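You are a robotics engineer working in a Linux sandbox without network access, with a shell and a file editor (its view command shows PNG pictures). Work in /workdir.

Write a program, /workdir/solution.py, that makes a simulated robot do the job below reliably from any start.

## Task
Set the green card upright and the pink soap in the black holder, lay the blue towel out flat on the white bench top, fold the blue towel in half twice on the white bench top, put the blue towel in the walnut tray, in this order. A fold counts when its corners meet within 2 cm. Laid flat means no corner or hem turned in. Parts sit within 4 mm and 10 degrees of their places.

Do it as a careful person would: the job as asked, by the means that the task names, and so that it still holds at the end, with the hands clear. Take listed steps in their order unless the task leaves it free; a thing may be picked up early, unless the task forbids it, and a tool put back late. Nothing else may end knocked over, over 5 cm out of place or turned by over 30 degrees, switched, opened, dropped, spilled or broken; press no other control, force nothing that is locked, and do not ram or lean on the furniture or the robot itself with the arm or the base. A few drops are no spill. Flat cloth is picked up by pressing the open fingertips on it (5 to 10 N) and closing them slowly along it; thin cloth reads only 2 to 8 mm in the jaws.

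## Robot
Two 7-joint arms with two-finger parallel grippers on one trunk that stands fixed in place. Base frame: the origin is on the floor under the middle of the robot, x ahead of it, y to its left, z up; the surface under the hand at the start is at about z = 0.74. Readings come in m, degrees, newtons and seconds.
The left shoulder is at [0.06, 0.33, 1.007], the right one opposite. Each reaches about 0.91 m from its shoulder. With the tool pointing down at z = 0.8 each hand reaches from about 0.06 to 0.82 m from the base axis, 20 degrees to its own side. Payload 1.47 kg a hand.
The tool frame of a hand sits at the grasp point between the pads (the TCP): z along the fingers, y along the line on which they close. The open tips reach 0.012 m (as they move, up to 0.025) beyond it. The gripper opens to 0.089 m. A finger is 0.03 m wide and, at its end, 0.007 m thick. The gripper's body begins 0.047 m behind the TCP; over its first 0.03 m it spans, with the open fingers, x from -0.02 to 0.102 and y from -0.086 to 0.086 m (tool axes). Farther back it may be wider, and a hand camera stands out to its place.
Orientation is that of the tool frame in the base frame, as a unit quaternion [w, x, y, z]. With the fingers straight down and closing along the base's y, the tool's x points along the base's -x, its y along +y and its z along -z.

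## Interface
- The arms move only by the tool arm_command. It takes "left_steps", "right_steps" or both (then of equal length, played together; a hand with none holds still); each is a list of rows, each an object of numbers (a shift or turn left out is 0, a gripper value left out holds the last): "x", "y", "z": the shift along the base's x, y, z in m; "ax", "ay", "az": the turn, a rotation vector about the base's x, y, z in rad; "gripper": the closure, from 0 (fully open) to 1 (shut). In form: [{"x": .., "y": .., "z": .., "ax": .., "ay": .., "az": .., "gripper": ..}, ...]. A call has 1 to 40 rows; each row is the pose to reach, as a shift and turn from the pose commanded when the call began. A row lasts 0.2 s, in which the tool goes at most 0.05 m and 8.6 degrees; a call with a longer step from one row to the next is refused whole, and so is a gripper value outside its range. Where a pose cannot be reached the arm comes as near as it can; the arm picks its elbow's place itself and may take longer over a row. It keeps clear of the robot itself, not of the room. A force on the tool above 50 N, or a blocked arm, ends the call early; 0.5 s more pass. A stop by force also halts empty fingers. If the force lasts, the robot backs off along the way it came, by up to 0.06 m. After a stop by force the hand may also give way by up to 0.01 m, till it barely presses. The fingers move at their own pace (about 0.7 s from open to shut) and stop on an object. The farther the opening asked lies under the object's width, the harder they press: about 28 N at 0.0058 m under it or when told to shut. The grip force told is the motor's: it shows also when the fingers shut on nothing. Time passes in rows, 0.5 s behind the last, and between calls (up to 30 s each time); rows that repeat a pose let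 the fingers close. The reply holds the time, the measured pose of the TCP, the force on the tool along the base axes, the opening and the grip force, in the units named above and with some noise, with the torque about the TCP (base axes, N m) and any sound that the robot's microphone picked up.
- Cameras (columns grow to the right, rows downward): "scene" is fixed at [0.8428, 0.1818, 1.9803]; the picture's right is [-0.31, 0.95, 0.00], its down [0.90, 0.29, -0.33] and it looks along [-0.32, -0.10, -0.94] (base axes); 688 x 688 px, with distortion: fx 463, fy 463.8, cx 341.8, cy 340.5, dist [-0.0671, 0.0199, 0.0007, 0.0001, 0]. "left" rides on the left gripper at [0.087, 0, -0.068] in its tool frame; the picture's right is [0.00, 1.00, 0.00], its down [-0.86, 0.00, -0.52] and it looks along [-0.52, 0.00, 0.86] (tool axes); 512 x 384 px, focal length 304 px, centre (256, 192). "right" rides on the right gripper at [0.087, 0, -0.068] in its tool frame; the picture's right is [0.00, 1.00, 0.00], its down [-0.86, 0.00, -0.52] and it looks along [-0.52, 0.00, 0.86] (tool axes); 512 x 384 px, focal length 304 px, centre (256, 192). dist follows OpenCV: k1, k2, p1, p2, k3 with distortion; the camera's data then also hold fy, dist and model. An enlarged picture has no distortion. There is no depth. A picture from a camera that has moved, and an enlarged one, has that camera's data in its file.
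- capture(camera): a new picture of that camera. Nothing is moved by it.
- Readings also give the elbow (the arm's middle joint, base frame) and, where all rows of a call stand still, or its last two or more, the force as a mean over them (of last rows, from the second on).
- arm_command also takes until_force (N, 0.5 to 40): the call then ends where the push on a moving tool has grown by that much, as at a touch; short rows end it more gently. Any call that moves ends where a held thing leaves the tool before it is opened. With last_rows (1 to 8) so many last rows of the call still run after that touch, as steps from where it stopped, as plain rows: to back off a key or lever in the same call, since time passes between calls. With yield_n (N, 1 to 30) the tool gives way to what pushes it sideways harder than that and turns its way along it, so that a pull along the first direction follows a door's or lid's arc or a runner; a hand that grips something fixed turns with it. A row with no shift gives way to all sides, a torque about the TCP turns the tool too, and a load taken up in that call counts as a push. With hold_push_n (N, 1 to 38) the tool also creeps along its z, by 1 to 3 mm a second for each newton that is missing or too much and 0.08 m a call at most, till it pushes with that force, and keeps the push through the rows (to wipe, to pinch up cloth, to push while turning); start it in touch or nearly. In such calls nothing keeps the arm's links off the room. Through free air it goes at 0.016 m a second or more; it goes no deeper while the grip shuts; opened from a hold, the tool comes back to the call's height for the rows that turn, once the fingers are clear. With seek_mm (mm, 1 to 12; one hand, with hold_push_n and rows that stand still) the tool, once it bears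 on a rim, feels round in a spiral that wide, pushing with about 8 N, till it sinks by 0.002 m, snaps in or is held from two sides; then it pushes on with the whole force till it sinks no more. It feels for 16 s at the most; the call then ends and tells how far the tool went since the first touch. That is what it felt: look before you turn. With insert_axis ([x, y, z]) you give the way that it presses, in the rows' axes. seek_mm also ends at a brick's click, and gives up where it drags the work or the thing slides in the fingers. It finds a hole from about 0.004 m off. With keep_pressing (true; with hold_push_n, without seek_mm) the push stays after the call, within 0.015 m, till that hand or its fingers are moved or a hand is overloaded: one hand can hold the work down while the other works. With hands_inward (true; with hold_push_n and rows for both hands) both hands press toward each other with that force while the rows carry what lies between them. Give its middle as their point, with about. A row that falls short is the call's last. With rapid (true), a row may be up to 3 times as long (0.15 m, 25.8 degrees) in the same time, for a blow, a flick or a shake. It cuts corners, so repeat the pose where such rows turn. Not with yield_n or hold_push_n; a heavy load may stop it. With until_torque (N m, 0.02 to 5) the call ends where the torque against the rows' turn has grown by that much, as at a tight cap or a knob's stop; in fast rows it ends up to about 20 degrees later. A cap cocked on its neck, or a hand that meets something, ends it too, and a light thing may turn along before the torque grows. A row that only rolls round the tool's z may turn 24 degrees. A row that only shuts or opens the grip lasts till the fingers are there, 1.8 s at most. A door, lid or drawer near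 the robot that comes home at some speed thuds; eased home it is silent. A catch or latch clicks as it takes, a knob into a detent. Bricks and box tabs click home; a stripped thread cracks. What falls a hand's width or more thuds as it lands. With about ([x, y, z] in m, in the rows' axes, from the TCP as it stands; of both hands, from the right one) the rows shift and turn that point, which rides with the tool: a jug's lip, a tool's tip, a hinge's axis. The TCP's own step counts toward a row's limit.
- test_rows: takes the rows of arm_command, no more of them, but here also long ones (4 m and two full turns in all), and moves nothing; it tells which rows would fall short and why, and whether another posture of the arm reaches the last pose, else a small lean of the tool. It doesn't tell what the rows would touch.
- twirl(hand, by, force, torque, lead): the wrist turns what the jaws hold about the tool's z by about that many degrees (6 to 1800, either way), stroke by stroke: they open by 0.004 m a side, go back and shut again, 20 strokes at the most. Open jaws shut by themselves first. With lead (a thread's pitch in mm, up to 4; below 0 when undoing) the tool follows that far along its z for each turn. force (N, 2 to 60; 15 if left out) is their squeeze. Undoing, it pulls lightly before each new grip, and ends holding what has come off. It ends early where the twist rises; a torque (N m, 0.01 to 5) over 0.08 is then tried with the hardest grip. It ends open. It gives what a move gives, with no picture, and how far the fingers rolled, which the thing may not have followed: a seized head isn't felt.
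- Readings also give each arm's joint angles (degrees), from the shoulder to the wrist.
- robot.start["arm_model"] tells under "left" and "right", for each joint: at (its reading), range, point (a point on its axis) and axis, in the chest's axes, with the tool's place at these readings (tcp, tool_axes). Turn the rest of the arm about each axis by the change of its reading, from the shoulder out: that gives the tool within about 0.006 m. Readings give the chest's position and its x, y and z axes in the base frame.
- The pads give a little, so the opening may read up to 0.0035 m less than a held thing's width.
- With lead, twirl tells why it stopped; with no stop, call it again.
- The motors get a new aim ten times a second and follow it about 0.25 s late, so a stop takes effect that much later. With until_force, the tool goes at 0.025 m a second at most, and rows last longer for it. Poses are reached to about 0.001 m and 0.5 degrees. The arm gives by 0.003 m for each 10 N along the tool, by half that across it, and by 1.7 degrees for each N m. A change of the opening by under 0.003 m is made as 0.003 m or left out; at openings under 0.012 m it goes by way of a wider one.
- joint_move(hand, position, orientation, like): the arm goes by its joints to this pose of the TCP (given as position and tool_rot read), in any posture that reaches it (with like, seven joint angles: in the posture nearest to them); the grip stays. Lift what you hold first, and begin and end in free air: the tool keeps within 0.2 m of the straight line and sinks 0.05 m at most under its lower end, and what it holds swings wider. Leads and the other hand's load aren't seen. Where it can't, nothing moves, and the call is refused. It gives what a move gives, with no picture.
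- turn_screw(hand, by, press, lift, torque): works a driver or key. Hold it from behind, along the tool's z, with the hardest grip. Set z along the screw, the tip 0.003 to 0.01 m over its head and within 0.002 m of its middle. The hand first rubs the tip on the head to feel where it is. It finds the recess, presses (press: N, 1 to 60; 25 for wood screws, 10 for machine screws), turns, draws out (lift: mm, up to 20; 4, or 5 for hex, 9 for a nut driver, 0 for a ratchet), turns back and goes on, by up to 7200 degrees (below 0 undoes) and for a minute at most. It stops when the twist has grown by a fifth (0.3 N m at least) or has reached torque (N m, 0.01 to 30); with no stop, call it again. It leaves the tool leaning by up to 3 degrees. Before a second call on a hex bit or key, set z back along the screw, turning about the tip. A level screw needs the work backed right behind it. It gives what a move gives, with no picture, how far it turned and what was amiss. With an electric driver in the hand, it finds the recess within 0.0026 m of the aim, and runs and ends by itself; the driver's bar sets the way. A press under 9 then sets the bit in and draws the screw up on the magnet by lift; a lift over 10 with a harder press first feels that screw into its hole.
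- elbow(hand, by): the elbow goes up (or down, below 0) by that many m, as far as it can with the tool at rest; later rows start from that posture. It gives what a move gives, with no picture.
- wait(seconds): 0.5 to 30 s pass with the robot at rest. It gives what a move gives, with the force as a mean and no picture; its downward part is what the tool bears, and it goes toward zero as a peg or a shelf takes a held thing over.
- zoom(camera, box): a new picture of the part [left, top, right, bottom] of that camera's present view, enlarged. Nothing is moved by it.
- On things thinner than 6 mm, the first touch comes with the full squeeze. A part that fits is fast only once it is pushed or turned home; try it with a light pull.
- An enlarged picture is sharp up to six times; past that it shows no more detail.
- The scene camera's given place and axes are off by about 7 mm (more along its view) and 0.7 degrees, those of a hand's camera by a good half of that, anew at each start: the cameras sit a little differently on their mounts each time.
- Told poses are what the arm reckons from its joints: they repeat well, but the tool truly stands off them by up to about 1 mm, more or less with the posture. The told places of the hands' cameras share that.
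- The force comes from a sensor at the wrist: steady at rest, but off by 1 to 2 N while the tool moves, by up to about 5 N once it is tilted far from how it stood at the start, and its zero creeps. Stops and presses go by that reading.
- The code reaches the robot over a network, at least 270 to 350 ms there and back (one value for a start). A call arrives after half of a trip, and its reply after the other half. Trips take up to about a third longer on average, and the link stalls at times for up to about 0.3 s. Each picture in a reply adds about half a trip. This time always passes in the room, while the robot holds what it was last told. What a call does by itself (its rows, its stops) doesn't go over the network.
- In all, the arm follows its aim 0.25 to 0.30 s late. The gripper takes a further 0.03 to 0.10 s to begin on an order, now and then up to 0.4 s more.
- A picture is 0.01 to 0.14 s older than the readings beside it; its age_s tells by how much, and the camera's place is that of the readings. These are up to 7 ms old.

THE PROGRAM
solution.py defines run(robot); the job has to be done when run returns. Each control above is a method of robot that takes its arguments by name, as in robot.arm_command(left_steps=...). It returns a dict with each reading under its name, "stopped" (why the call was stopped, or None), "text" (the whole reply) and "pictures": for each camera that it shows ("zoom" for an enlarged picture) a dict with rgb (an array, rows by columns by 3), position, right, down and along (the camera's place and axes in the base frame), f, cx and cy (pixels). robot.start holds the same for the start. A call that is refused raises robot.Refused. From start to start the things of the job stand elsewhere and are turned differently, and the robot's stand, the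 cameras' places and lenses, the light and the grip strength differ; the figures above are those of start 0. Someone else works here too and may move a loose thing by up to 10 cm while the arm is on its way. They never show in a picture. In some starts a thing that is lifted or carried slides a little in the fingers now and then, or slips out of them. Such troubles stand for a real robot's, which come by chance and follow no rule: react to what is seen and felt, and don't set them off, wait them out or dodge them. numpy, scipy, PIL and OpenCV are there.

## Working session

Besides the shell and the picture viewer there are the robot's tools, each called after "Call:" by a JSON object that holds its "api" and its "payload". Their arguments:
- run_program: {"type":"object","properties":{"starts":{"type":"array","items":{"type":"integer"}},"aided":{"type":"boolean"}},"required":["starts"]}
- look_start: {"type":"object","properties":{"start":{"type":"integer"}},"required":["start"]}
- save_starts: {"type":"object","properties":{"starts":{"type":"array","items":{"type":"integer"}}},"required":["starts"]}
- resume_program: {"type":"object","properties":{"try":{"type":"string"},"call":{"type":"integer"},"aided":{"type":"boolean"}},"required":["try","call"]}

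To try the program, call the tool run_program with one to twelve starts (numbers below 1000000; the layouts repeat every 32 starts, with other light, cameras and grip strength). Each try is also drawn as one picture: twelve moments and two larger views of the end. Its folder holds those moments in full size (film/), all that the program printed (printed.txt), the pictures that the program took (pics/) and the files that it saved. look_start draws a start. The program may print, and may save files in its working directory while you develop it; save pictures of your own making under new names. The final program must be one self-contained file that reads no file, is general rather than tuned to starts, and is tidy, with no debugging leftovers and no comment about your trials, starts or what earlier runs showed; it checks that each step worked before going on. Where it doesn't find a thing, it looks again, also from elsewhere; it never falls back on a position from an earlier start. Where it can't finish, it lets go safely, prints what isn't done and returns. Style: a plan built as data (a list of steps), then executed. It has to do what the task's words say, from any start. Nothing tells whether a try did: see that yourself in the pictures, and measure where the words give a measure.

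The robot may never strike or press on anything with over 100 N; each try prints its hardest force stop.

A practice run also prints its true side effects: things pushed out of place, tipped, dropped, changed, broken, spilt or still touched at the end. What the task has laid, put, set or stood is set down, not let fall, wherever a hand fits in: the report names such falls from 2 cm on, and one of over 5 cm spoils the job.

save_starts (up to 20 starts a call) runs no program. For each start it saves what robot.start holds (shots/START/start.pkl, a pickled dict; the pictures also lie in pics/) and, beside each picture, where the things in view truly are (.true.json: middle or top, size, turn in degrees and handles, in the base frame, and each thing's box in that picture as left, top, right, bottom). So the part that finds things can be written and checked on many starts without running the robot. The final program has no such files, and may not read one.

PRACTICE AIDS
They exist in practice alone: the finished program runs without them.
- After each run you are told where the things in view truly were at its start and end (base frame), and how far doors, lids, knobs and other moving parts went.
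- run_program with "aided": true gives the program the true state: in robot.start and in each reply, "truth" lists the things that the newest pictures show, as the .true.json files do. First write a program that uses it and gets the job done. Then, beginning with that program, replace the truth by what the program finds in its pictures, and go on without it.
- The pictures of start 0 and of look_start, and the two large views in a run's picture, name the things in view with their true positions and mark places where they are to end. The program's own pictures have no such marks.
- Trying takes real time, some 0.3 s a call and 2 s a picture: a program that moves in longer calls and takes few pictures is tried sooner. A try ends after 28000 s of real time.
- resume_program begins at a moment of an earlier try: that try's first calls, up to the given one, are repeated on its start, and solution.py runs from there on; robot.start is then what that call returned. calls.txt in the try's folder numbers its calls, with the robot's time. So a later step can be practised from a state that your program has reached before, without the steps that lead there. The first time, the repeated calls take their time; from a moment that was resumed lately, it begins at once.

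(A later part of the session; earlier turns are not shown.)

```bash
cd /workdir && cat src/i_flat.py src/j_fold.py src/k_plan.py
```

```text
# ---------------------------------------------------------------- laying the towel out

class Spreader:
    """Lays the towel out flat: it finds its way to the two corners of a short hem, lifts them and draws the rest out."""

    def __init__(self, cloth):
        self.cloth, self.rig, self.station = cloth, cloth.rig, cloth.station
        self.twists = cycle((0, 70, -70, 180))
        self.doubts, self.failed = {}, []
        self.room = self.site = None

    def choose_site(self):
        self.room = Room(self.station)
        reaches = [(h, (end * (LENGTH / 2 - 0.04), SIDE[h] * 0.13), limit) for h in HANDS for end, limit in ((1, 0.82), (-1, 0.72))]
        cost, self.site = self.room.site(LENGTH, WIDTH, reaches)
        log('  flat site', round(cost, 2), self.site.origin[:2].round(2), round(self.site.yaw))  # DEV

    def trail_site(self, anchor):
        """Where one hand can draw the towel out behind it so that the other gets at its corners, after the cost."""
        free = other(anchor)
        reaches = [(anchor, (0.21, 0.0), 0.68), (anchor, (-0.25, 0.0), 0.8), (free, (0.2, 0.0), 0.76), (free, (0.02, 0.0), 0.72)]
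        pairs = [{anchor: (-0.25, 0.0), free: point} for point in ((0.02, 0.06), (0.02, -0.06), (0.2, 0.0))]
        return self.room.site(0.52, 0.24, reaches, pairs, 0.09, range(-180, 180, 10), taper=0.4)

    def wide_site(self, span):
        """Where the hands can lay a long edge: the hand that keeps hold, the way they go, their span, the site."""
        options = []
        for anchor, way, width in product(HANDS, (-1, 1), {min(span - 0.01, limit) for limit in (0.27, 0.34, 0.42)}):
            corner = (-0.12 * way, SIDE[anchor] * (width / 2 if span < 0.44 else width / 4))
            reaches = [(h, (0.14 * x, SIDE[h] * width / 2), 0.77) for h in HANDS for x in (-1, 1)] + [(other(anchor), corner, 0.74)]
            pair = {anchor: (0.14 * way, SIDE[anchor] * width / 2), other(anchor): corner}
            cost, site = self.room.site(0.31, width + 0.04, reaches, [pair], yaws=range(-50, 51, 10))
            options.append((cost + 4 * (span - width) + 0.5 * max(self.doubts[anchor] - 1.5, 0), anchor, way, width, site))
        log('  wide site', [round(float(x), 2) if not isinstance(x, (str, Frame)) else x for x in min(options, key=lambda option: option[0])[:4]])  # DEV
        return min(options, key=lambda option: option[0])[1:]

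    def cost(self, hand, corner, along):
        tried = sum(np.linalg.norm(place - corner.tip) < 0.012 for place in self.failed)
        return self.cloth.approach(hand, Pinch.at(corner, along))[0] + corner.doubt + 3 * tried

    def take(self, corners, hems):
        self.failed += [corner.tip for corner in corners.values()]
        self.doubts.update({h: corner.doubt for h, corner in corners.items()})
        self.doubts.update({h: corner.doubt for h, corner in self.cloth.take_corners(corners, hems).items()})
        self.cloth.raise_grips()
        self.failed.clear()

    def take_hem(self, outline):
        """Takes two free corners that a whole short hem joins, if there are such."""
        options = []
        for left, right in product([c for c in outline.corners if c.doubt < 2.5], repeat=2):
            line = right.tip - left.tip
            along = unit(line)
            if 0.25 < np.linalg.norm(line) < 0.315 and min((left.edges @ along).max(), (right.edges @ -along).max()) > 0.94:
                cost = self.cost("left", left, along) + self.cost("right", right, -along) + 5 * (1 + along[1])
                options.append((cost, {"left": left, "right": right}, {"left": along, "right": -along}))
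        cost, corners, hems = min(options, key=lambda option: option[0], default=(99, None, None))
        if cost < 16:
            self.take(corners, hems)
        return cost < 16

    def take_first(self, outline):
        """Takes a free corner, if there is one."""
        trails = {h: self.trail_site(h)[0] for h in HANDS}
        options = [(self.cost(h, c, hem) + 2 * (trails[h] - min(trails.values())), h, c, hem)
                   for h in HANDS for c in outline.corners for hem in c.edges]
        cost, hand, corner, hem = min(options, key=lambda option: option[0], default=(99, None, None, None))
        if cost < 10:
            self.take({hand: corner}, {hand: hem})
        return cost < 10

    def take_second(self):
        """Takes another corner with the free hand, best one that a short hem joins to the held one."""
        anchor, = self.cloth.holding
        hand, held, options = other(anchor), self.rig.position(anchor)[:2], []
        for corner in self.cloth.look().corners:
            span = np.linalg.norm(held - corner.tip)
            for hem in corner.edges if span > 0.16 and corner.doubt < 5 else []:
                joined = hem @ unit(held - corner.tip) > 0.85
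                options.append((self.cost(hand, corner, hem) + corner.doubt + 2 * (not joined) + 4 * (span > 0.31), corner, hem))
        cost, corner, hem = min(options, key=lambda option: option[0], default=(99, None, None))
        log('  second', round(cost, 1), np.round([o[0] for o in options], 1))  # DEV
        if cost < 17:
            self.take({hand: corner}, {hand: hem})

    def haul(self, outline):
        """Draws the heap to where both hands get at it, and so also changes its shape."""
        goal = self.room.site(0.34, 0.3, [(h, (0.1, 0.0), 0.68) for h in HANDS])[1].origin[:2]
        depth = ndimage.distance_transform_edt(outline.mask) * outline.grid.cell
        places = outline.grid.places((depth > 0.025) & (depth < 0.035))
        middle = outline.points.mean(0)
        way = goal - middle if np.linalg.norm(goal - middle) > 0.05 else direction(np.random.uniform(0, 360)) * 0.08
        pinches = [Pinch(places[np.argmax(places @ way)], direction(angle), 0.06) for angle in (0, 45, 90, 135)]
        _, facing, hand, pinch = min([(*self.cloth.approach(h, p), h, p) for h in HANDS for p in pinches], key=lambda o: o[0])
        self.cloth.hover({hand: pinch}, {hand: facing})
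        self.cloth.pinch({hand: pinch}, {hand: facing}, feel=True)
        pose = self.rig.pose(hand).but(lean=(0.0, 0.0))
        self.rig.go({hand: [self.rig.leaning(hand, pose.but(at_height(way * share, 0.0), z=TOP + z))
                            for share, z in ((0.1, 0.07), (0.9, 0.07), (1.0, 0.03))]}, 0.15)
        self.cloth.let_go([hand])

    def trail(self):
        """Lets the towel hang from one corner and draws it out over the bench."""
        anchor, = self.cloth.holding
        site = self.trail_site(anchor)[1]
        self.cloth.park()
        self.cloth.raise_grips()
        self.cloth.carry(site, [(0.21, 0.55), (0.2, 0.5), (-0.2, 0.08), (-0.25, 0.04)], twist=next(self.twists) * -SIDE[anchor])
        self.cloth.centre = site.origin[:2]

    def hang(self):
        """Lifts the two held corners and finds out how far apart they are."""
        start = max(-0.29, 0.2 - self.site.origin[0])
        self.cloth.carry(self.site, [(-0.1, 0.3), (start, 0.46)], float(np.clip(self.cloth.edge()[2] - 0.02, 0.2, 0.36)))
        return self.cloth.stretch(0.5)

    def lay_wide(self, span):
        """Lays a long hem or a diagonal down, so that the other corners show, and keeps one end of it."""
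        anchor, way, width, site = self.wide_site(span)
        self.cloth.carry(site, [(-0.14 * way, 0.37), (-0.14 * way, 0.3), (0.09 * way, 0.06), (0.14 * way, 0.022)], width)
        self.cloth.centre = site.origin[:2]
        self.cloth.let_go([other(anchor)])

    def draw_out(self, span):
        """Draws the towel, held by a short hem, away from the robot onto the bench; its lower hem meets the top trailing."""
        start, end = self.site.inward(self.cloth.edge()[0])[0], LENGTH / 2 - 0.04
        stops = [(start + 0.01, 0.43), (start + 0.12, 0.395), (start + 0.2, 0.33), (end - 0.05, 0.06), (end, 0.02)]
        self.cloth.carry(self.site, stops, span - 0.006)
        self.cloth.let_go(HANDS)
        self.cloth.centre, self.cloth.yaw = self.site.origin[:2], wrap(self.site.yaw, 180)

    def advance(self):
        """One move towards a flat towel, by what the hands hold. Returns whether it ended with the towel drawn out."""
        if not self.cloth.holding:
            outline = self.cloth.look()
            if not self.take_hem(outline) and not self.take_first(outline):
                self.haul(outline)
        elif len(self.cloth.holding) == 1:
            self.trail()
            self.take_second()
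        else:
            span = self.hang()
            if 0.22 < span < 0.285:
                self.draw_out(span)
                return True
            self.lay_wide(span)
            self.take_second()
        return False

    def lies_flat(self):
        outline, corners = self.cloth.sheet(TOP + 0.005)
        tips = np.array([corner.tip for corner in corners])
        spans = np.linalg.norm(tips[[0, 1, 2, 3, 0, 1]] - tips[[1, 2, 3, 0, 2, 3]], axis=1)
        full = np.array([WIDTH, LENGTH] * 2 + [math.hypot(WIDTH, LENGTH)] * 2)
        scale = np.clip(np.median(spans / full), 0.985, 1.015)
        filled = outline.area / cv2.contourArea(tips.astype(np.float32))
        log('  flat?', ((spans / scale - full) * 1000).round(), round(scale, 3), round(filled, 3))  # DEV
        dev_measure(self, tips)  # DEV
        return np.all(np.abs(spans / scale - full) < 0.013) and 0.96 < filled < 1.04

    def spread(self):
        self.choose_site()
        for _ in range(8):
            try:
                if self.advance():
                    return
            except Trouble as trouble:
                show(self.rig, f'trouble {trouble}')  # DEV
                self.cloth.let_go(self.cloth.empty_hands())
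        raise Trouble("no short hem of the towel could be taken")


# ---------------------------------------------------------------- folding the towel and putting it away

class Folder:
    """Folds the near end of the flat towel onto the far end, then its right side onto its left, and puts it in the tray."""

    DRAG = 0.01               # how far a fold draws the lower layers towards the crease
    SPRING = (0.041, 0.058)   # how far an edge springs forward when it is let go, in the first and the second fold
    SKEW = 0.005              # the upper half is laid to the left by part of what the second crease takes up
    TILT = 14.0               # with this tilt one fingertip is on the bench and the other on the pile
    BITE = 0.08               # the opening at which the folded towel is taken
    FLOOR = 0.005             # the height of the tray's floor
    MEET = 0.019              # how far apart corners may look that meet
    LIFT = [(0.04, 0.075, -10)]
    LAY = [(0.21, 0.075, -38), (0.1, 0.075, -38), (0.06, 0.045, -35), (0.047, 0.022, -10)]

    def __init__(self, cloth):
        self.cloth, self.rig, self.station, self.eyes = cloth, cloth.rig, cloth.station, cloth.eyes
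        self.overhang = 0.0

    def arch(self, starts, ends, shares, tilt=(0.0, 0.0)):
        """Poses on the arches along which the hands turn cloth over; their tilt fades on the way."""
        paths = {h: [] for h in starts}
        for (hand, start), share in product(starts.items(), shares):
            way = ends[hand] - start.position
            position = (start.position + way * (share + (1 - math.cos(math.pi * share)) / 2) / 2
                        + UP * 0.35 * np.linalg.norm(way) * math.sin(math.pi * share))
            paths[hand].append(self.cloth.passable(hand, start.but(position=position, lean=start.lean - np.multiply(tilt, share))))
        return paths

    def turn_over(self, bases, aim, z, tilt=(0.0, 0.0)):
        """Carries the held edge over to two corners and lets go where `aim` says. Returns the corners as seen on the way."""
        starts = {h: self.rig.pose(h) for h in HANDS}
        self.rig.go(self.arch(starts, aim(bases), np.linspace(0.1, 0.7, 6), tilt), 0.12)
        self.cloth.check_grips()
        seen = {h: self.cloth.close_look(h, corner, z, 0.05) for h, corner in bases.items()}
        if not any(seen.values()):
            raise Trouble("the towel's corners are not where they were")
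        bases = {h: seen[h] or bases[h].moved(seen[other(h)].tip - bases[other(h)].tip) for h in HANDS}
        self.rig.go(self.arch(starts, aim(bases), (0.8, 0.9, 1.0), tilt), 0.08)
        self.cloth.check_grips()
        dev_over(self, bases)  # DEV
        self.cloth.let_go(HANDS)
        return bases

    def pull(self, hem, way):
        """How far the flat towel can be drawn in by its near hem, so that the folds are in easier reach."""
        room = Room(self.station)

        def allowed(pull):
            line = np.linspace(*hem, 20) - way * pull
            return (line[:, 0].min() > 0.19 and (line + way * LENGTH)[:, 0].max() > 0.6
                    and room.bench.margin(line + way * LENGTH / 2).min() > 0.05 and room.grid.read(room.space, line).min() > 0.004)

        return max(takewhile(allowed, np.arange(0.01, 0.25, 0.01)), default=0.0)

    def first_fold(self):
        near_left, near_right, far_right, far_left = self.cloth.sheet(TOP + 0.005)[1]
        hem, way = unit(near_right.tip - near_left.tip), direction(self.cloth.yaw)
        self.cloth.take_corners({"left": near_left, "right": near_right}, {"left": hem, "right": -hem})
        span = self.cloth.edge()[2]
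        pull = self.pull(np.array([near_left.tip, near_right.tip]), way)
        self.rig.go({h: [self.cloth.passable(h, self.rig.pose(h).but(at_height(-way * pull * share, 0.0), z=TOP + 0.025))
                         for share in (0.1, 0.55, 1.0)] for h in HANDS}, 0.15)

        def aim(bases):
            side = unit(bases["left"].tip - bases["right"].tip)
            centre = (bases["left"].tip + bases["right"].tip) / 2 + self.SPRING[0] * across(side) + self.SKEW * side
            side = direction(angle_of(side) + math.degrees(self.SKEW / 0.2))
            return {h: at_height(centre + SIDE[h] * span / 2 * side, TOP + 0.017) for h in HANDS}

        shift = -way * (pull + self.DRAG)
        self.cloth.centre = self.cloth.centre + shift + way * LENGTH / 4
        self.turn_over({"left": far_left.moved(shift), "right": far_right.moved(shift)}, aim, TOP + 0.005)

    def side_pinches(self, near, far, lean):
        """The two grips on the right side of the once folded towel; the near hand leans away from the far one."""
        hem = unit(near.tip - far.tip)
        inward = across(-hem)
        how = dict(height=0.017, sweep=0.021 * inward)
        return [Pinch(near.tip - 0.028 * hem + 0.017 * inward, -hem, tilt=self.TILT * inward - lean * hem, **how),
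                Pinch(far.tip + 0.022 * hem + 0.017 * inward, hem, tilt=self.TILT * inward, **how)]

    def share_out(self, near, far, way):
        """For the second fold: the near and the far hand, how far the near one leans, and which way round each is."""
        options = []
        for hands, lean in product((HANDS, HANDS[::-1]), range(0, 37, 6)):
            pinches = dict(zip(hands, self.side_pinches(near, far, lean)))
            costs, facings = zip(*(self.cloth.approach(h, pinch) for h, pinch in pinches.items()))
            starts = {h: self.cloth.pose_for(h, pinches[h], facing) for h, facing in zip(hands, facings)}
            paths = self.arch(starts, {h: start.position + at_height(0.21 * way, 0.04) for h, start in starts.items()},
                              (0.0, 0.5, 1.0), self.TILT * way)
            stages = [dict(zip(hands, poses)) for poses in zip(*paths.values())]
            stages.append({h: self.rig.leaning(h, start.but(z=TOP + 0.13)) for h, start in starts.items()})
            cost = (sum(costs) + sum(self.cloth.effort(h, path[-1]) for h, path in paths.items())
                    + 600 * max(0.035 - min(self.rig.gap(stage, False) for stage in stages), 0)
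                    + 40 * max(-min(self.rig.gap(stage) for stage in stages), 0))
            options.append((cost, hands, lean, dict(zip(hands, facings))))
        log('  second fold', min(options, key=lambda option: option[0]))  # DEV
        return min(options, key=lambda option: option[0])[1:]

    def second_fold(self):
        near_left, near_right, far_right, far_left = self.cloth.sheet(TOP + 0.01)[1]
        way = across(direction(self.cloth.yaw))
        (near, far), lean, facings = self.share_out(near_right, far_right, way)
        self.cloth.hover(dict(zip((near, far), self.side_pinches(near_right, far_right, lean))), facings)
        closer = [self.cloth.close_look(h, corner, TOP + 0.008) for h, corner in ((near, near_right), (far, far_right))]
        if not closer[1]:
            raise Trouble("a corner of the towel is not where it was")
        closer[0] = closer[0] or near_right.moved(closer[1].tip - far_right.tip)
        self.cloth.pinch(dict(zip((near, far), self.side_pinches(*closer, lean))), facings)
        span = self.cloth.edge()[2]

        def aim(bases):
            hem = unit(bases[near].tip - bases[far].tip)
            place = bases[far].tip + 0.02 * hem + self.SPRING[1] * across(hem)
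            return {far: at_height(place, TOP + 0.06), near: at_height(place + span * hem, TOP + 0.06)}

        shift = way * self.DRAG / 2
        self.cloth.centre = self.cloth.centre + shift + way * WIDTH / 4
        base = self.turn_over({near: near_left.moved(shift), far: far_left.moved(shift)}, aim, TOP + 0.01, self.TILT * way)[far]
        corner = far_left.moved(base.tip - far_left.tip)
        self.overhang = ((self.cloth.layers(far, corner, TOP + 0.015)[1] - base.tip) @ way).max()
        log('  overhang %.1f' % (self.overhang * 1000))  # DEV
        self.smooth(corner, 0.0)

    def smooth(self, corner, floor):
        """Walks the top layer out to the open corner with two fingertips, in strokes, till it follows no further."""
        along = direction(self.cloth.yaw)
        way, lags = across(along), [1.0]

        def stroke(top):
            return Pinch(top - 0.027 * along - 0.034 * way, -along, 0.042, 4.5, height=floor + 0.018)

        _, facing, hand = min((*self.cloth.approach(h, stroke(corner.tip)), h) for h in HANDS)
        for _ in range(4):
            self.cloth.hover({hand: stroke(corner.tip - 0.01 * way)}, {hand: facing})
            top, outer = self.cloth.layers(hand, corner, TOP + floor + 0.018)
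            lags.append(((outer - top) @ way).max())
            if lags[-1] < 0.009 or lags[-1] > lags[-2] - 0.003:
                break
            self.cloth.walk(hand, stroke(top), facing, min(lags[-1] - 0.003, 0.016) * way)
            corner = corner.moved(outer[1] - corner.tip)

    def spread(self, corner, z):
        """How far apart the layers' tips are at a corner."""
        tips = np.vstack(self.cloth.layers("scene", corner, z))
        return distance_matrix(tips, tips).max()

    def folded(self, sides, open_corners, z):
        """Whether the towel has its near, right, far and left side of these lengths, and its corners meet."""
        outline, corners = self.cloth.sheet(z)
        tips = np.array([corner.tip for corner in corners])
        lengths, filled = np.linalg.norm(tips - np.roll(tips, -1, 0), axis=1), outline.area / cv2.contourArea(tips.astype(np.float32))
        log('  sides', (lengths * 1000).round(1), 'filled %.3f yaw %.0f' % (filled, self.cloth.yaw), tips.mean(0).round(3))  # DEV
        dev_measure(self, tips)  # DEV
        return (np.all(np.abs(lengths - sides) < 0.02) and 0.94 < filled < 1.16
                and all(self.spread(corners[index], z) < self.MEET for index in open_corners))

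    def folded_once(self):
        return self.folded((0.295, 0.215, 0.3, 0.215), (2, 3), TOP + 0.01)

    def folded_twice(self, floor=0.0):
        return self.folded((0.14, 0.217, 0.14, 0.217), (3,), TOP + floor + 0.018) and self.overhang < 0.014

    def crease_pinch(self, towel):
        """The grip on the middle of the second crease: one finger holds the pile down while the other pushes the crease up."""
        along, inward = towel.axes[:2, :2].T
        return Pinch(towel.origin[:2] + (self.BITE / 2 - 0.008) * inward, -along, self.BITE, 10.0,
                     self.TILT * inward, 0.015, (self.BITE - 0.02) / 2 * inward)

    def bed(self, towel):
        """Where the middle of the crease is to lie in the tray."""
        tray = self.station.where(TRAY)
        return Frame.level(tray.origin, towel.yaw + wrap(tray.yaw - towel.yaw, 180)) @ Frame.level((0.0, -WIDTH / 4, 0.0), 0)

    def carrying(self, hand, facing, towel, stops):
        """Poses of the hand that holds the crease, each by its distance from the place of the crease, its height and its lean."""
        return [self.rig.leaning(hand, Pose(towel.outward((0.0, y, z)), towel.yaw + facing - 180, lean * towel.axes[:2, 1]),
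                                 towel.axes[:2, 0]) for y, z, lean in stops]

    def take_crease(self):
        """Pinches all layers of the folded towel at its second crease. Returns the hand and where the crease lies."""
        _, near, far, _ = (corner.tip for corner in self.cloth.sheet(TOP + 0.015)[1])
        towel, options = Frame.level(at_height((near + far) / 2, TOP), angle_of(far - near)), []
        for hand in HANDS:
            cost, facing = self.cloth.approach(hand, self.crease_pinch(towel))
            path = self.carrying(hand, facing, towel, self.LIFT) + self.carrying(hand, facing, self.bed(towel), self.LAY)
            options.append((cost + sum(self.cloth.effort(hand, pose) for pose in path) + 3 * (hand == "left"), hand, facing))
        log('  carrier', options)  # DEV
        _, hand, facing = min(options)
        self.cloth.hover({hand: self.crease_pinch(towel)}, {hand: facing})
        outline = Outline(self.eyes.look(hand), towel.origin, 0.08, TOP + 0.015)
        edge = towel.inward(np.insert(outline.border[outline.known], 2, TOP, axis=1))
        edge = edge[(np.abs(edge[:, 0]) < 0.04) & (np.abs(edge[:, 1]) < 0.025), 1]
        if len(edge) < 8:
            raise Trouble("the towel's crease is not where it was")
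        towel.origin += np.median(edge) * towel.axes[:, 1]
        self.cloth.pinch({hand: self.crease_pinch(towel)}, {hand: facing})
        if self.rig.opening(hand) < 0.012:
            self.spread_crease(hand, towel)
            raise Trouble("the fingers hold only some of the layers")
        return hand, towel

    def spread_crease(self, hand, towel):
        """Lets go of the crease the way it was taken."""
        pose, travel = self.rig.pose(hand), self.BITE - 0.02
        self.rig.play({hand: [pose.but(-towel.axes[:, 1] * share * travel / 2, opening=0.02 + share * travel)
                              for share in (0.25, 0.5, 0.75, 1.0)]})
        self.cloth.let_go([hand], self.BITE)

    def put_away(self):
        """Lays the folded towel in the tray, crease first; the fingers lean so that the hanging layers do not shift."""
        hand, towel = self.take_crease()
        path = partial(self.carrying, hand, self.cloth.holding[hand])
        self.rig.go({hand: path(towel, self.LIFT) + path(self.bed(towel), self.LAY[:1])}, 0.12)
        self.cloth.check_grips()
        self.station.look_again(TRAY)
        self.rig.go({hand: path(self.bed(towel), self.LAY)}, 0.08)
        self.cloth.check_grips()
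        self.cloth.centre, self.cloth.yaw = self.station.where(TRAY).origin[:2], self.bed(towel).yaw
        self.spread_crease(hand, self.bed(towel))
        self.smooth(self.cloth.sheet(TOP + 0.02)[1][3], self.FLOOR)

    def in_tray(self):
        self.station.look_again(TRAY)
        border = np.insert(self.cloth.look(TOP + 0.02).border, 2, TOP, axis=1)
        over = (np.abs(self.station.where(TRAY).inward(border)) - TRAY.size / 2)[:, :2].max()
        log('  over the rim', round(over * 1000, 1))  # DEV
        return over < -0.004 and self.folded_twice(self.FLOOR)


# ---------------------------------------------------------------- the plan

class Step(NamedTuple):
    words: str
    act: Callable
    check: Callable
    tries: int
    builds_on_last: bool = False
    lasts: Callable = None


def plan(fitter, spreader, folder):
    return [Step("get ready", fitter.station.prepare, fitter.station.ready, 3),
            Step("set the green card upright in the black holder", partial(fitter.place, CARD_PART),
                 partial(fitter.seated, CARD_PART), 5, lasts=partial(fitter.in_holder, CARD_PART)),
            Step("set the pink soap in the black holder", partial(fitter.place, SOAP_PART),
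                 partial(fitter.seated, SOAP_PART), 5, lasts=partial(fitter.in_holder, SOAP_PART)),
            Step("lay the blue towel out flat", spreader.spread, spreader.lies_flat, 12),
            Step("fold the blue towel in half", folder.first_fold, folder.folded_once, 7, builds_on_last=True),
            Step("fold the blue towel in half again", folder.second_fold, folder.folded_twice, 6, builds_on_last=True),
            Step("put the blue towel in the walnut tray", folder.put_away, folder.in_tray, 6, builds_on_last=True)]


def attempt(action):
    """What an action returns, or None where it went wrong."""
    try:
        return action()
    except Exception as trouble:
        log('TROUBLE', trouble if isinstance(trouble, Trouble) else traceback.format_exc())  # DEV
        print("trouble:", trouble)
        return None


def execute(steps, station, cloth):
    """Works through the steps, going back as far as a failure has undone them. Returns those that are left."""
    index, tries = 0, [0] * len(steps)
    index = dev_begin(station, cloth)  # DEV
    while index < len(steps) and tries[index] < steps[index].tries:
        step = steps[index]
        tries[index] += 1
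        dev_step(station, cloth, index, step)  # DEV
        attempt(step.act)
        attempt(cloth.put_down)
        attempt(station.survey)
        if attempt(step.check):
            index += 1
        else:
            log('FAILED', step.words)  # DEV
            while steps[index].builds_on_last and not attempt(steps[index - 1].check):
                index -= 1
        index = next((i for i, done in enumerate(steps[:index]) if done.lasts and not attempt(done.lasts)), index)
    return steps[index:]


def run(robot):
    station = Station(robot)
    fitter, cloth = Fitter(station), Cloth(station)
    left = execute(plan(fitter, Spreader(cloth), Folder(cloth)), station, cloth)
    for action in (fitter.put_back, cloth.put_down, station.park):
        attempt(action)
    dev_end(station, cloth, left)  # DEV
    for step in left:
        print("not done:", step.words)
```

```bash
cd /workdir && cat src/f_station.py src/g_parts.py
```

```text
# ---------------------------------------------------------------- the workplace

class Station:
    """The robot at the bench, with what it knows of the things there."""

    LEVELS = {HOLDER: TOP, CARD: TOP + 0.008, SOAP: TOP, TRAY: TOP}

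    def __init__(self, robot):
        self.rig = Rig(robot)
        self.eyes = Eyes(self.rig, robot.start["pictures"])
        self.bench = Bench(self.eyes.whole["scene"])
        self.things, self.held, self.pinching, self.gauged = {}, {}, {}, set()
        self.last_view = self.sighted = None
        self.clutter = self.heap = np.zeros((0, 2))

    def rest(self, hand, back=0.0):
        """A pose that leaves the view free and keeps off the walls."""
        side = 1 if hand == "left" else -1
        y = float(np.clip(0.52 * side, self.bench.low[1] - 0.1, self.bench.high[1] - 0.02))
        position = np.array([0.30 - back if abs(y) > 0.48 else 0.34 - back / 2, y, 1.0 + back])
        busy = hand in self.held or hand in self.pinching
        return Pose(position, self.rig.chain[hand].azimuth(position), opening=None if busy else 0.04)

    def park(self, hands=HANDS, back=0.0):
        goals = {h: self.rest(h, back) for h in hands if self.rig.miss(h, self.rest(h, back)) > 0.4}
        if goals:
            self.rig.move({h: self.rig.route(h, goal, TOP + 0.14)[::2] for h, goal in goals.items()})
        for hand, goal in goals.items():
            if self.rig.miss(hand, goal) > 0.4 or abs(self.rig.joints(hand)[2]) > 25 and goal.opening:
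                self.rig.unwind(hand, goal)

    def prepare(self):
        """Parks the arms, looks the bench over and gauges the hand cameras."""
        for hand in HANDS:
            self.rig.unwind(hand, self.rest(hand))
        view = self.eyes.look("scene")
        self.bench = Bench(view)
        self.eyes.balance("scene", view, self.level_points(self.bench.low, self.bench.high))
        self.survey()
        for hand in sorted(set(HANDS) - self.gauged):
            self.gauge(hand)

    def ready(self):
        return len(self.gauged) == len(HANDS)

    @staticmethod
    def level_points(low, high, count=30):
        return np.array([(x, y, TOP) for x, y in product(*np.linspace(low, high, count).T)])

    def survey(self):
        """Finds the things, the towel and whatever else stands on the bench, with the scene camera."""
        self.park()
        found, clutter, heap = {}, [], []
        for start in (0.0, 0.58):
            low = self.bench.low + [0.0, start]
            view = self.eyes.look("scene", self.level_points(low, low + [0.62, 0.81], 2))
            for shape in set(self.LEVELS) - {load for load, _ in self.held.values()}:
                frame = shape.find(view, self.level(shape), self.bench)
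                if frame and (shape not in found or view.inside(view.project(shape.corners(frame))).all()):
                    found[shape] = frame
            grid = Grid(low, low + [0.69, 0.81], 0.006)
            cloth = grid.from_above(view, TOP + 0.01, blueness(view))[0] > 0.5
            cloth = ndimage.binary_opening(cloth, iterations=3)
            odd = np.maximum(darkness(view), np.hypot(view.red, view.blue) / 0.3).astype(np.float32)
            odd = (grid.from_above(view, TOP + 0.02, odd)[0] > 0.5) & ~ndimage.binary_dilation(cloth, iterations=3)
            clutter.append(grid.places(ndimage.binary_opening(ndimage.binary_closing(odd))))
            heap.append(grid.places(cloth))
        log('  survey', {s.name[-4:]: (f.origin[:2] * 1000).round().astype(int).tolist() for s, f in found.items()})  # DEV
        self.things.update(found)
        self.clutter, self.heap = np.vstack(clutter), np.vstack(heap)
        if self.sighted and HOLDER in found:
            self.align(found[HOLDER], self.sighted)
        self.sighted = None
        self.clutter = self.clutter[self.bench.margin(self.clutter) > 0.03]
        for shape in set(self.things) - {CARD}:
            local = self.things[shape].inward(np.insert(self.clutter, 2, TOP, axis=1))[:, :2]
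            self.clutter = self.clutter[np.any(np.abs(local) > shape.size[:2] / 2 + 0.022, axis=1)]

    def align(self, seen, measured):
        """Shifts the scene camera, and all that it told, so that it agrees with a hand camera."""
        shift = at_height(measured.origin - seen.origin, 0.0)
        if np.linalg.norm(self.eyes.offset["scene"] + shift) < 0.05:
            self.eyes.offset["scene"] = self.eyes.offset["scene"] + shift
            self.things = {shape: Frame(frame.origin + shift, frame.axes) for shape, frame in self.things.items()}
            self.bench.low, self.clutter, self.heap = (xy + shift[:2] for xy in (self.bench.low, self.clutter, self.heap))

    def obstacles(self, but=()):
        """Points on everything hard that stands on the bench."""
        points = [shape.points(frame) for shape, frame in self.things.items() if shape not in but]
        return np.vstack(points + [np.insert(self.clutter, 2, TOP + z, axis=1) for z in (0.02, 0.07)])

    def free_spots(self, hand, room, but=()):
        """Places in easy reach with that much bare bench around them, the nearest to the hand first."""
        spots = self.level_points(self.bench.low, self.bench.high, 60)[:, :2]
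        taken = np.vstack([self.obstacles(but)[:, :2], self.heap])
        space = np.minimum(KDTree(taken).query(spots)[0], self.bench.margin(spots))
        if TRAY in self.things:
            space[np.linalg.norm(spots - self.things[TRAY].origin[:2], axis=1) < 0.15] = 0.0
        reach = np.linalg.norm(spots - self.rig.chain[hand].shoulder[:2], axis=1)
        cost = 20 * np.maximum(room - space, 0) + 20 * np.maximum(np.abs(reach - 0.48) - 0.21, 0)
        return spots[np.argsort(cost + np.linalg.norm(spots - self.rig.position(hand)[:2], axis=1))]

    def gauge(self, hand):
        for attempt, spot in enumerate(self.free_spots(hand, 0.11)[:120:30]):
            heading = self.rig.chain[hand].azimuth(spot) + 40 * attempt
            pose = Pose(at_height(spot + 0.02 * direction(heading), TOP + 0.035), heading, opening=MAX_OPENING)
            self.rig.travel({hand: self.rig.leaning(hand, pose)})
            view = self.eyes.look(hand)
            if self.eyes.gauge(hand, view):
                self.eyes.balance(hand, view, self.level_points(spot - 0.05, spot + 0.05))
                self.gauged.add(hand)
                return self.park([hand])
        raise Trouble(f"the {hand} camera does not see its fingertips")

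    def level(self, shape):
        """The height on which a thing stands."""
        seats = {CARD: Holder.SLOT, SOAP: Holder.RECESS}
        if shape in seats and shape in self.things and HOLDER in self.things:
            if np.all(np.abs(self.things[HOLDER].inward(self.things[shape].origin)[:2]) < HOLDER.size[:2] / 2):
                return TOP + seats[shape][2]
        return self.LEVELS[shape]

    def sight(self, hand, shape):
        """Looks for a thing with a hand's camera, first closely and then widely."""
        last = self.things.get(shape)
        for part in [shape.corners(last, 0.03), None] if last else [None]:
            view = self.last_view = self.eyes.look(hand, part)
            if hand in self.held:
                load, grip = self.held[hand]
                view.hide(load.corners(self.rig.tool(hand) @ grip, 0.002))
            frame = shape.find(view, self.level(shape), self.bench, last)
            if frame:
                return frame
        return None

    def search(self, shape):
        """Looks for a thing again: with the arms further back, then from above with each hand."""
        others = dict(self.things)
        others.pop(shape, None)
        for back in (0.0, 0.1):
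            self.park(back=back)
            for low in self.level_points(self.bench.low, self.bench.low + [0.2, 0.9], 2)[:, :2].tolist() + [None]:
                part = None if low is None else self.level_points(low, np.add(low, 0.5), 2)
                frame = shape.find(self.eyes.look("scene", part), self.LEVELS[shape], self.bench)
                if frame:
                    self.things = {**others, shape: frame}
                    return
        self.things = others
        for y in np.linspace(self.bench.high[1] - 0.25, self.bench.low[1] + 0.25, 5):
            hand = "left" if y > 0 else "right"
            self.park([other(hand)])
            pose = Pose((self.bench.low[0] + 0.1, y, 1.05), 180.0 if y > 0 else -180.0)
            pose = pose.but(heading=self.rig.chain[hand].azimuth(pose.position) + 160 * np.sign(y))
            self.rig.move({hand: self.rig.route(hand, self.rig.leaning(hand, pose), 1.0)})
            frame = self.sight(hand, shape)
            if frame:
                self.things[shape] = frame
                return
        raise Trouble(f"the {shape.name} is not to be seen")

    def look_again(self, shape):
        """Follows a thing that may have been moved."""
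        last = self.where(shape)
        view = self.eyes.look("scene", shape.corners(last, 0.11))
        self.things[shape] = shape.find(view, self.level(shape), self.bench, last) or last
        log('  again', shape.name, ((self.things[shape].origin - last.origin) * 1000).round(), self.things[shape] is last)  # DEV

    def where(self, shape):
        if shape not in self.things:
            self.search(shape)
        return self.things[shape]

    def home_in(self, hand, shape, hover):
        """Hovers over a thing till the hand's camera finds it where it was expected."""
        for _ in range(6):
            expected = self.where(shape)
            self.park([other(hand)])
            self.rig.travel({hand: hover(expected)}, TOP + 0.15)
            frame = self.sight(hand, shape)
            if not frame:
                del self.things[shape]
                continue
            if not self.eyes.offset["scene"].any():
                self.align(expected, frame)
            self.things[shape] = frame
            self.sighted = frame if shape is HOLDER else None
            swing = abs(wrap(frame.yaw - expected.yaw, shape.period))
            if np.linalg.norm(frame.origin - expected.origin) < 0.008 and swing < 4:
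                return frame
        raise Trouble(f"the {shape.name} does not stay in view")


# ---------------------------------------------------------------- the card and the soap

class Part:
    """A thing that goes into the holder, and how it is handled."""

    def __init__(self, shape, seat, sink, leeway, grasp_height, turns, spare, feel):
        self.shape, self.seat, self.sink, self.leeway = shape, seat, sink, leeway
        self.grasp_height, self.turns, self.spare, self.feel = grasp_height, turns, spare, feel

    def width(self, turn_by):
        return self.shape.size[0 if turn_by % 180 else 1]


CARD_PART = Part(CARD, Holder.SLOT, sink=0.014, leeway=(0.0025, 0.004, 0.004), grasp_height=0.048, turns=(0, 180),
                 spare=0.02, feel=[(0, 0), (0, 1.2), (0, -1.2), (0, 2.4), (0, -2.4)])
SOAP_PART = Part(SOAP, Holder.RECESS, sink=0.0055, leeway=(0.004, 0.007, 0.004), grasp_height=0.0035,
                 turns=(90, 270, 0, 180), spare=0.013, feel=[(0, 0), (0, 0), (0, 1.5), (0, -1.5), (1.5, 0), (-1.5, 0)])


class Fitter:
    """Sets parts into the holder."""

    def __init__(self, station):
        self.station, self.rig, self.eyes = station, station.rig, station.eyes
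        self.trued, self.depth_error = set(), 0.0
        self.taken_from, self.off_middle = None, 0.0

    def choose_hand(self, part):
        if self.station.held:
            return next(iter(self.station.held))
        places = [self.station.where(shape).origin for shape in (part.shape, HOLDER)]
        reach = {h: max(np.linalg.norm((p - self.rig.chain[h].shoulder)[:2]) for p in places) for h in HANDS}
        return "left" if reach["left"] < max(0.69, reach["right"]) else "right"

    def awkwardness(self, hand, pose, opening, obstacles):
        roll = abs(self.rig.roll(hand, pose))
        return roll / 180 + 5 * (roll > 170) + 1000 * max(0.0, 0.006 - pose.clearance(obstacles, opening))

    def grasp(self, hand, part, frame):
        """The best pose in which to take a part, and by how much it is turned against the part."""
        obstacles = self.station.obstacles([part.shape]) if part.shape is SOAP else []
        options = []
        for turn_by in part.turns:
            opening = part.width(turn_by) + part.spare
            pose = Pose(frame.outward(UP * part.grasp_height), frame.yaw + turn_by, opening=opening)
            pose = self.rig.leaning(hand, pose)
            uneven = opening * abs(pose.axes[2, 1])
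            cost = self.awkwardness(hand, pose, opening, obstacles) + 2 * (turn_by not in part.turns[:2]) + 500 * uneven
            options.append((cost, turn_by, pose.but(UP * max(0.0, uneven / 2 - 0.003), opening=opening)))
        return min(options, key=lambda option: option[:2])[1:]

    def take(self, hand, part, lift=0.03):
        """Grips and lifts a part. Returns whether this grasp will do for setting it in."""
        def hover(frame):
            height = max(frame.origin[2] + part.shape.size[2] + 0.03, TOP + 0.09)
            return self.grasp(hand, part, frame)[1].but(z=height, opening=0.075)

        frame = self.station.home_in(hand, part.shape, hover)
        turn_by, pose = self.grasp(hand, part, frame)
        above = pose.but(z=frame.origin[2] + part.shape.size[2] + 0.008, opening=pose.opening)
        self.rig.go({hand: self.rig.route(hand, above.but(z=self.rig.position(hand)[2], opening=pose.opening), 0) + [above]}, 0.12)
        if self.rig.move({hand: [pose]}, 0.025, until_force=6):
            raise Trouble(f"the fingers met something beside the {part.shape.name}")
        self.rig.play({hand: [pose.but(opening=part.width(turn_by) + gap) for gap in (0.009, 0.005)]
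                       + [pose.but(opening=max(0.0, part.width(turn_by) - 0.008))] * 3})
        upright = Pose(UP * (pose.position[2] - frame.origin[2]), turn_by,
                       (pose.lean @ direction(pose.heading)) * direction(turn_by))
        self.station.held[hand], self.depth_error = (part.shape, upright.tool.inverse()), 0.0
        self.taken_from = part, frame
        self.measure_grip(hand, part)
        if part.shape is SOAP:
            self.depth_error = self.station.held[hand][1].origin[2] - upright.tool.inverse().origin[2]
            self.station.held[hand] = part.shape, upright.tool.inverse()
        self.rig.go({hand: [self.rig.leaning(hand, pose.but(UP * lift))]}, 0.06)
        del self.station.things[part.shape]
        return turn_by in part.turns[:2]

    def lose(self, hand, part):
        """Opens the empty fingers and takes them up."""
        del self.station.held[hand]
        self.station.things.pop(part.shape, None)
        self.rig.grip({hand: part.width(0) + part.spare})
        self.rig.rise([hand], TOP + 0.11)
        raise Trouble(f"the {part.shape.name} is not in the hand")

    def measure_grip(self, hand, part):
        """Sees anew how a part sits between the fingers."""
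        if self.rig.opening(hand) < min(part.shape.size[:2]) - 0.005:
            self.lose(hand, part)
        tool = self.rig.tool(hand)
        expected = tool @ self.station.held[hand][1]
        view = self.eyes.look(hand, part.shape.corners(expected, 0.012))
        if part.shape is SOAP:
            view.clear[:] = 1
        frame, share = part.shape.fit(view, expected, part.shape.colour(view), (0.004, 0.004, 0.002, 0.02, 0.02, 0.005))
        log('in hand', share, (tool.inverse() @ frame).origin * 1000, np.degrees(turn_vector(expected.axes.T @ frame.axes)))  # DEV
        if not np.any(part.shape.colour(view) > 0.5):
            self.lose(hand, part)
        if share < 0.3:
            raise Trouble(f"the {part.shape.name} does not sit well in the hand")
        self.station.held[hand] = part.shape, Frame(-UP * self.depth_error, np.eye(3)) @ tool.inverse() @ frame

    def seating(self, hand, part, holder):
        """The pose of the hand that puts the held part in its seat."""
        def cost(pose):
            if part.shape is CARD:
                return self.awkwardness(hand, pose, 0.0, [])
            return self.awkwardness(hand, pose, 0.0, []) + 2 * (direction(pose.heading) @ holder.axes[:2, 1] > 0)

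        grip = self.station.held[hand][1]
        return min((Pose.of(holder @ Frame.level(part.seat, yaw) @ grip.inverse()) for yaw in (0, 180)), key=cost)

    def lower(self, hand, pose, height):
        """Lowers a held part, gently from that height above a pose on. Returns how far above the pose it ends."""
        start = pose.but(UP * height)
        self.rig.go({hand: [pose.but(z=self.rig.position(hand)[2]), start, start]}, 0.08)
        self.rig.go({hand: [start]})
        self.rig.move({hand: [pose.but(UP * -0.002)]}, 0.008, until_force=3.5)
        log('lowered', (self.rig.position(hand) - pose.position) * 1000, self.rig.force(hand), str(self.rig.state['stopped'])[:20])  # DEV
        return self.rig.position(hand)[2] - pose.position[2]

    def release(self, hand, part, frame):
        pose, width = self.rig.pose(hand), self.rig.opening(hand)
        self.rig.play({hand: [pose.but(opening=width + share * part.spare) for share in (0.3, 0.6, 1.0, 1.0)]})
        del self.station.held[hand]
        self.station.things[part.shape] = frame
        self.rig.go({hand: [self.rig.leaning(hand, pose.but(z=TOP + 0.11))]}, 0.12)

    def set_down(self, hand, part, frame):
        pose = Pose.of(frame @ self.station.held[hand][1].inverse())
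        self.rig.travel({hand: pose.but(UP * 0.03)}, TOP + 0.13)
        self.lower(hand, pose, part.sink + 0.001)
        self.release(hand, part, frame)

    def set_aside(self, hand, part):
        """Puts a held part down where the hand can take it from any side."""
        yaw = (self.rig.tool(hand) @ self.station.held[hand][1]).yaw
        self.set_down(hand, part, Frame.level(at_height(self.station.free_spots(hand, 0.1)[0], TOP), yaw))

    def put_back(self):
        """Returns a part that is still in a hand to where it was taken."""
        for hand in list(self.station.held):
            self.set_down(hand, *self.taken_from)

    def true_up(self, hand):
        """Corrects the hand camera's distance from the fingertips by what two opposite views of the holder disagree in."""
        line = unit(Eyes.FINGERTIPS.mean(0) - self.eyes.mount[hand].origin)
        for _ in range(3):
            places, drifts = [], []
            for roll in (-80, 80) if self.rig.roll(hand, self.rig.pose(hand)) < 0 else (80, -80):
                def hover(at):
                    heading = self.rig.chain[hand].azimuth(at.origin) + roll
                    return self.rig.leaning(hand, Pose(at_height(at.origin, TOP + 0.11), heading, opening=MAX_OPENING))

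                places.append(self.station.home_in(hand, HOLDER, hover).outward(Holder.RECESS))
                ray, shift = places[-1] - self.station.last_view.position, self.rig.tool(hand).axes @ line
                drifts.append(shift - ray * shift[2] / ray[2])
            gap, drift = places[1] - places[0], drifts[0] - drifts[1]
            distance = gap @ drift / (drift @ drift)
            log('true up', distance * 1000, (distance * drift - gap) * 1000)  # DEV
            if abs(distance) < 0.012 and np.linalg.norm(distance * drift - gap) < 0.004:
                self.eyes.offset[hand] = self.eyes.offset[hand] + distance * line
                self.trued.add(hand)
                return

    def slide_card(self, hand):
        """Shifts the card along the slot by as much as it was seen to be off."""
        seat = self.station.things[HOLDER] @ Frame.level(Holder.SLOT, 0)
        error, self.off_middle = self.off_middle * seat.axes[:, 0], 0.0
        self.take(hand, CARD_PART, lift=0.004)
        self.lower(hand, self.rig.pose(hand).but(-error - UP * 0.004), 0.004)
        self.release(hand, CARD_PART, seat)

    def place(self, part):
        if any(load is not part.shape for load, _ in self.station.held.values()):
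            self.put_back()
        hand = self.choose_hand(part)
        if hand not in self.station.held:
            if hand not in self.trued:
                self.true_up(hand)
            if part.shape is CARD and self.in_holder(part):
                return self.slide_card(hand)
            if not self.take(hand, part):
                self.set_aside(hand, part)
                self.take(hand, part)
        for offset in part.feel:
            holder = self.station.home_in(hand, HOLDER, lambda at: self.seating(hand, part, at).but(z=TOP + 0.1))
            self.measure_grip(hand, part)
            dev_parts(self, hand, part, holder)  # DEV
            pose = self.seating(hand, part, holder).but(holder.axes[:, :2] @ offset / 1000)
            if self.lower(hand, pose, part.sink + 0.004) < 0.55 * part.sink:
                return self.release(hand, part, holder @ Frame.level(part.seat, 0))
            self.rig.go({hand: [pose.but(z=TOP + 0.1)]}, 0.08)
        raise Trouble(f"the {part.shape.name} does not go into the holder")

    def in_holder(self, part):
        return self.station.level(part.shape) == TOP + part.seat[2]

    def seated(self, part):
        """Whether a hand's camera shows the part in its seat."""
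        station, hand = self.station, self.choose_hand(part)
        if not self.in_holder(part):
            return False

        def hover(holder):
            poses = [Pose(at_height(holder.outward(part.seat), TOP + 0.125), holder.yaw + turn_by, opening=MAX_OPENING)
                     for turn_by in (-90, -65, -115)]
            return self.rig.leaning(hand, next(p for p in poses if abs(self.rig.roll(hand, p)) < 168))

        seat = station.home_in(hand, HOLDER, hover) @ Frame.level(part.seat, 0)
        view = self.eyes.look(hand, part.shape.corners(seat, 0.02))
        shape, play = (SLOTTED_CARD, 0.02) if part.shape is CARD else (SUNK_SOAP, 0.003)
        frame, share = shape.fit(view, seat, shape.colour(view), (0.01, 0.003, 0.002, play, 0.03, 0.1))
        middle = seat.inward(frame.outward(UP * shape.bounds[1, 2] / 2)) - UP * shape.bounds[1, 2] / 2
        log('seated', part.shape.name, share, middle * 1000, frame.tilt, wrap(frame.yaw - seat.yaw))  # DEV
        if share < 0.5:
            del station.things[part.shape]
            return False
        station.things[part.shape] = Frame.level(at_height(frame.origin, seat.origin[2]), frame.yaw)
        self.off_middle = middle[0]
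        return np.all(np.abs(middle) < part.leeway) and frame.tilt < 7.5 and abs(wrap(frame.yaw - seat.yaw)) < 7
```

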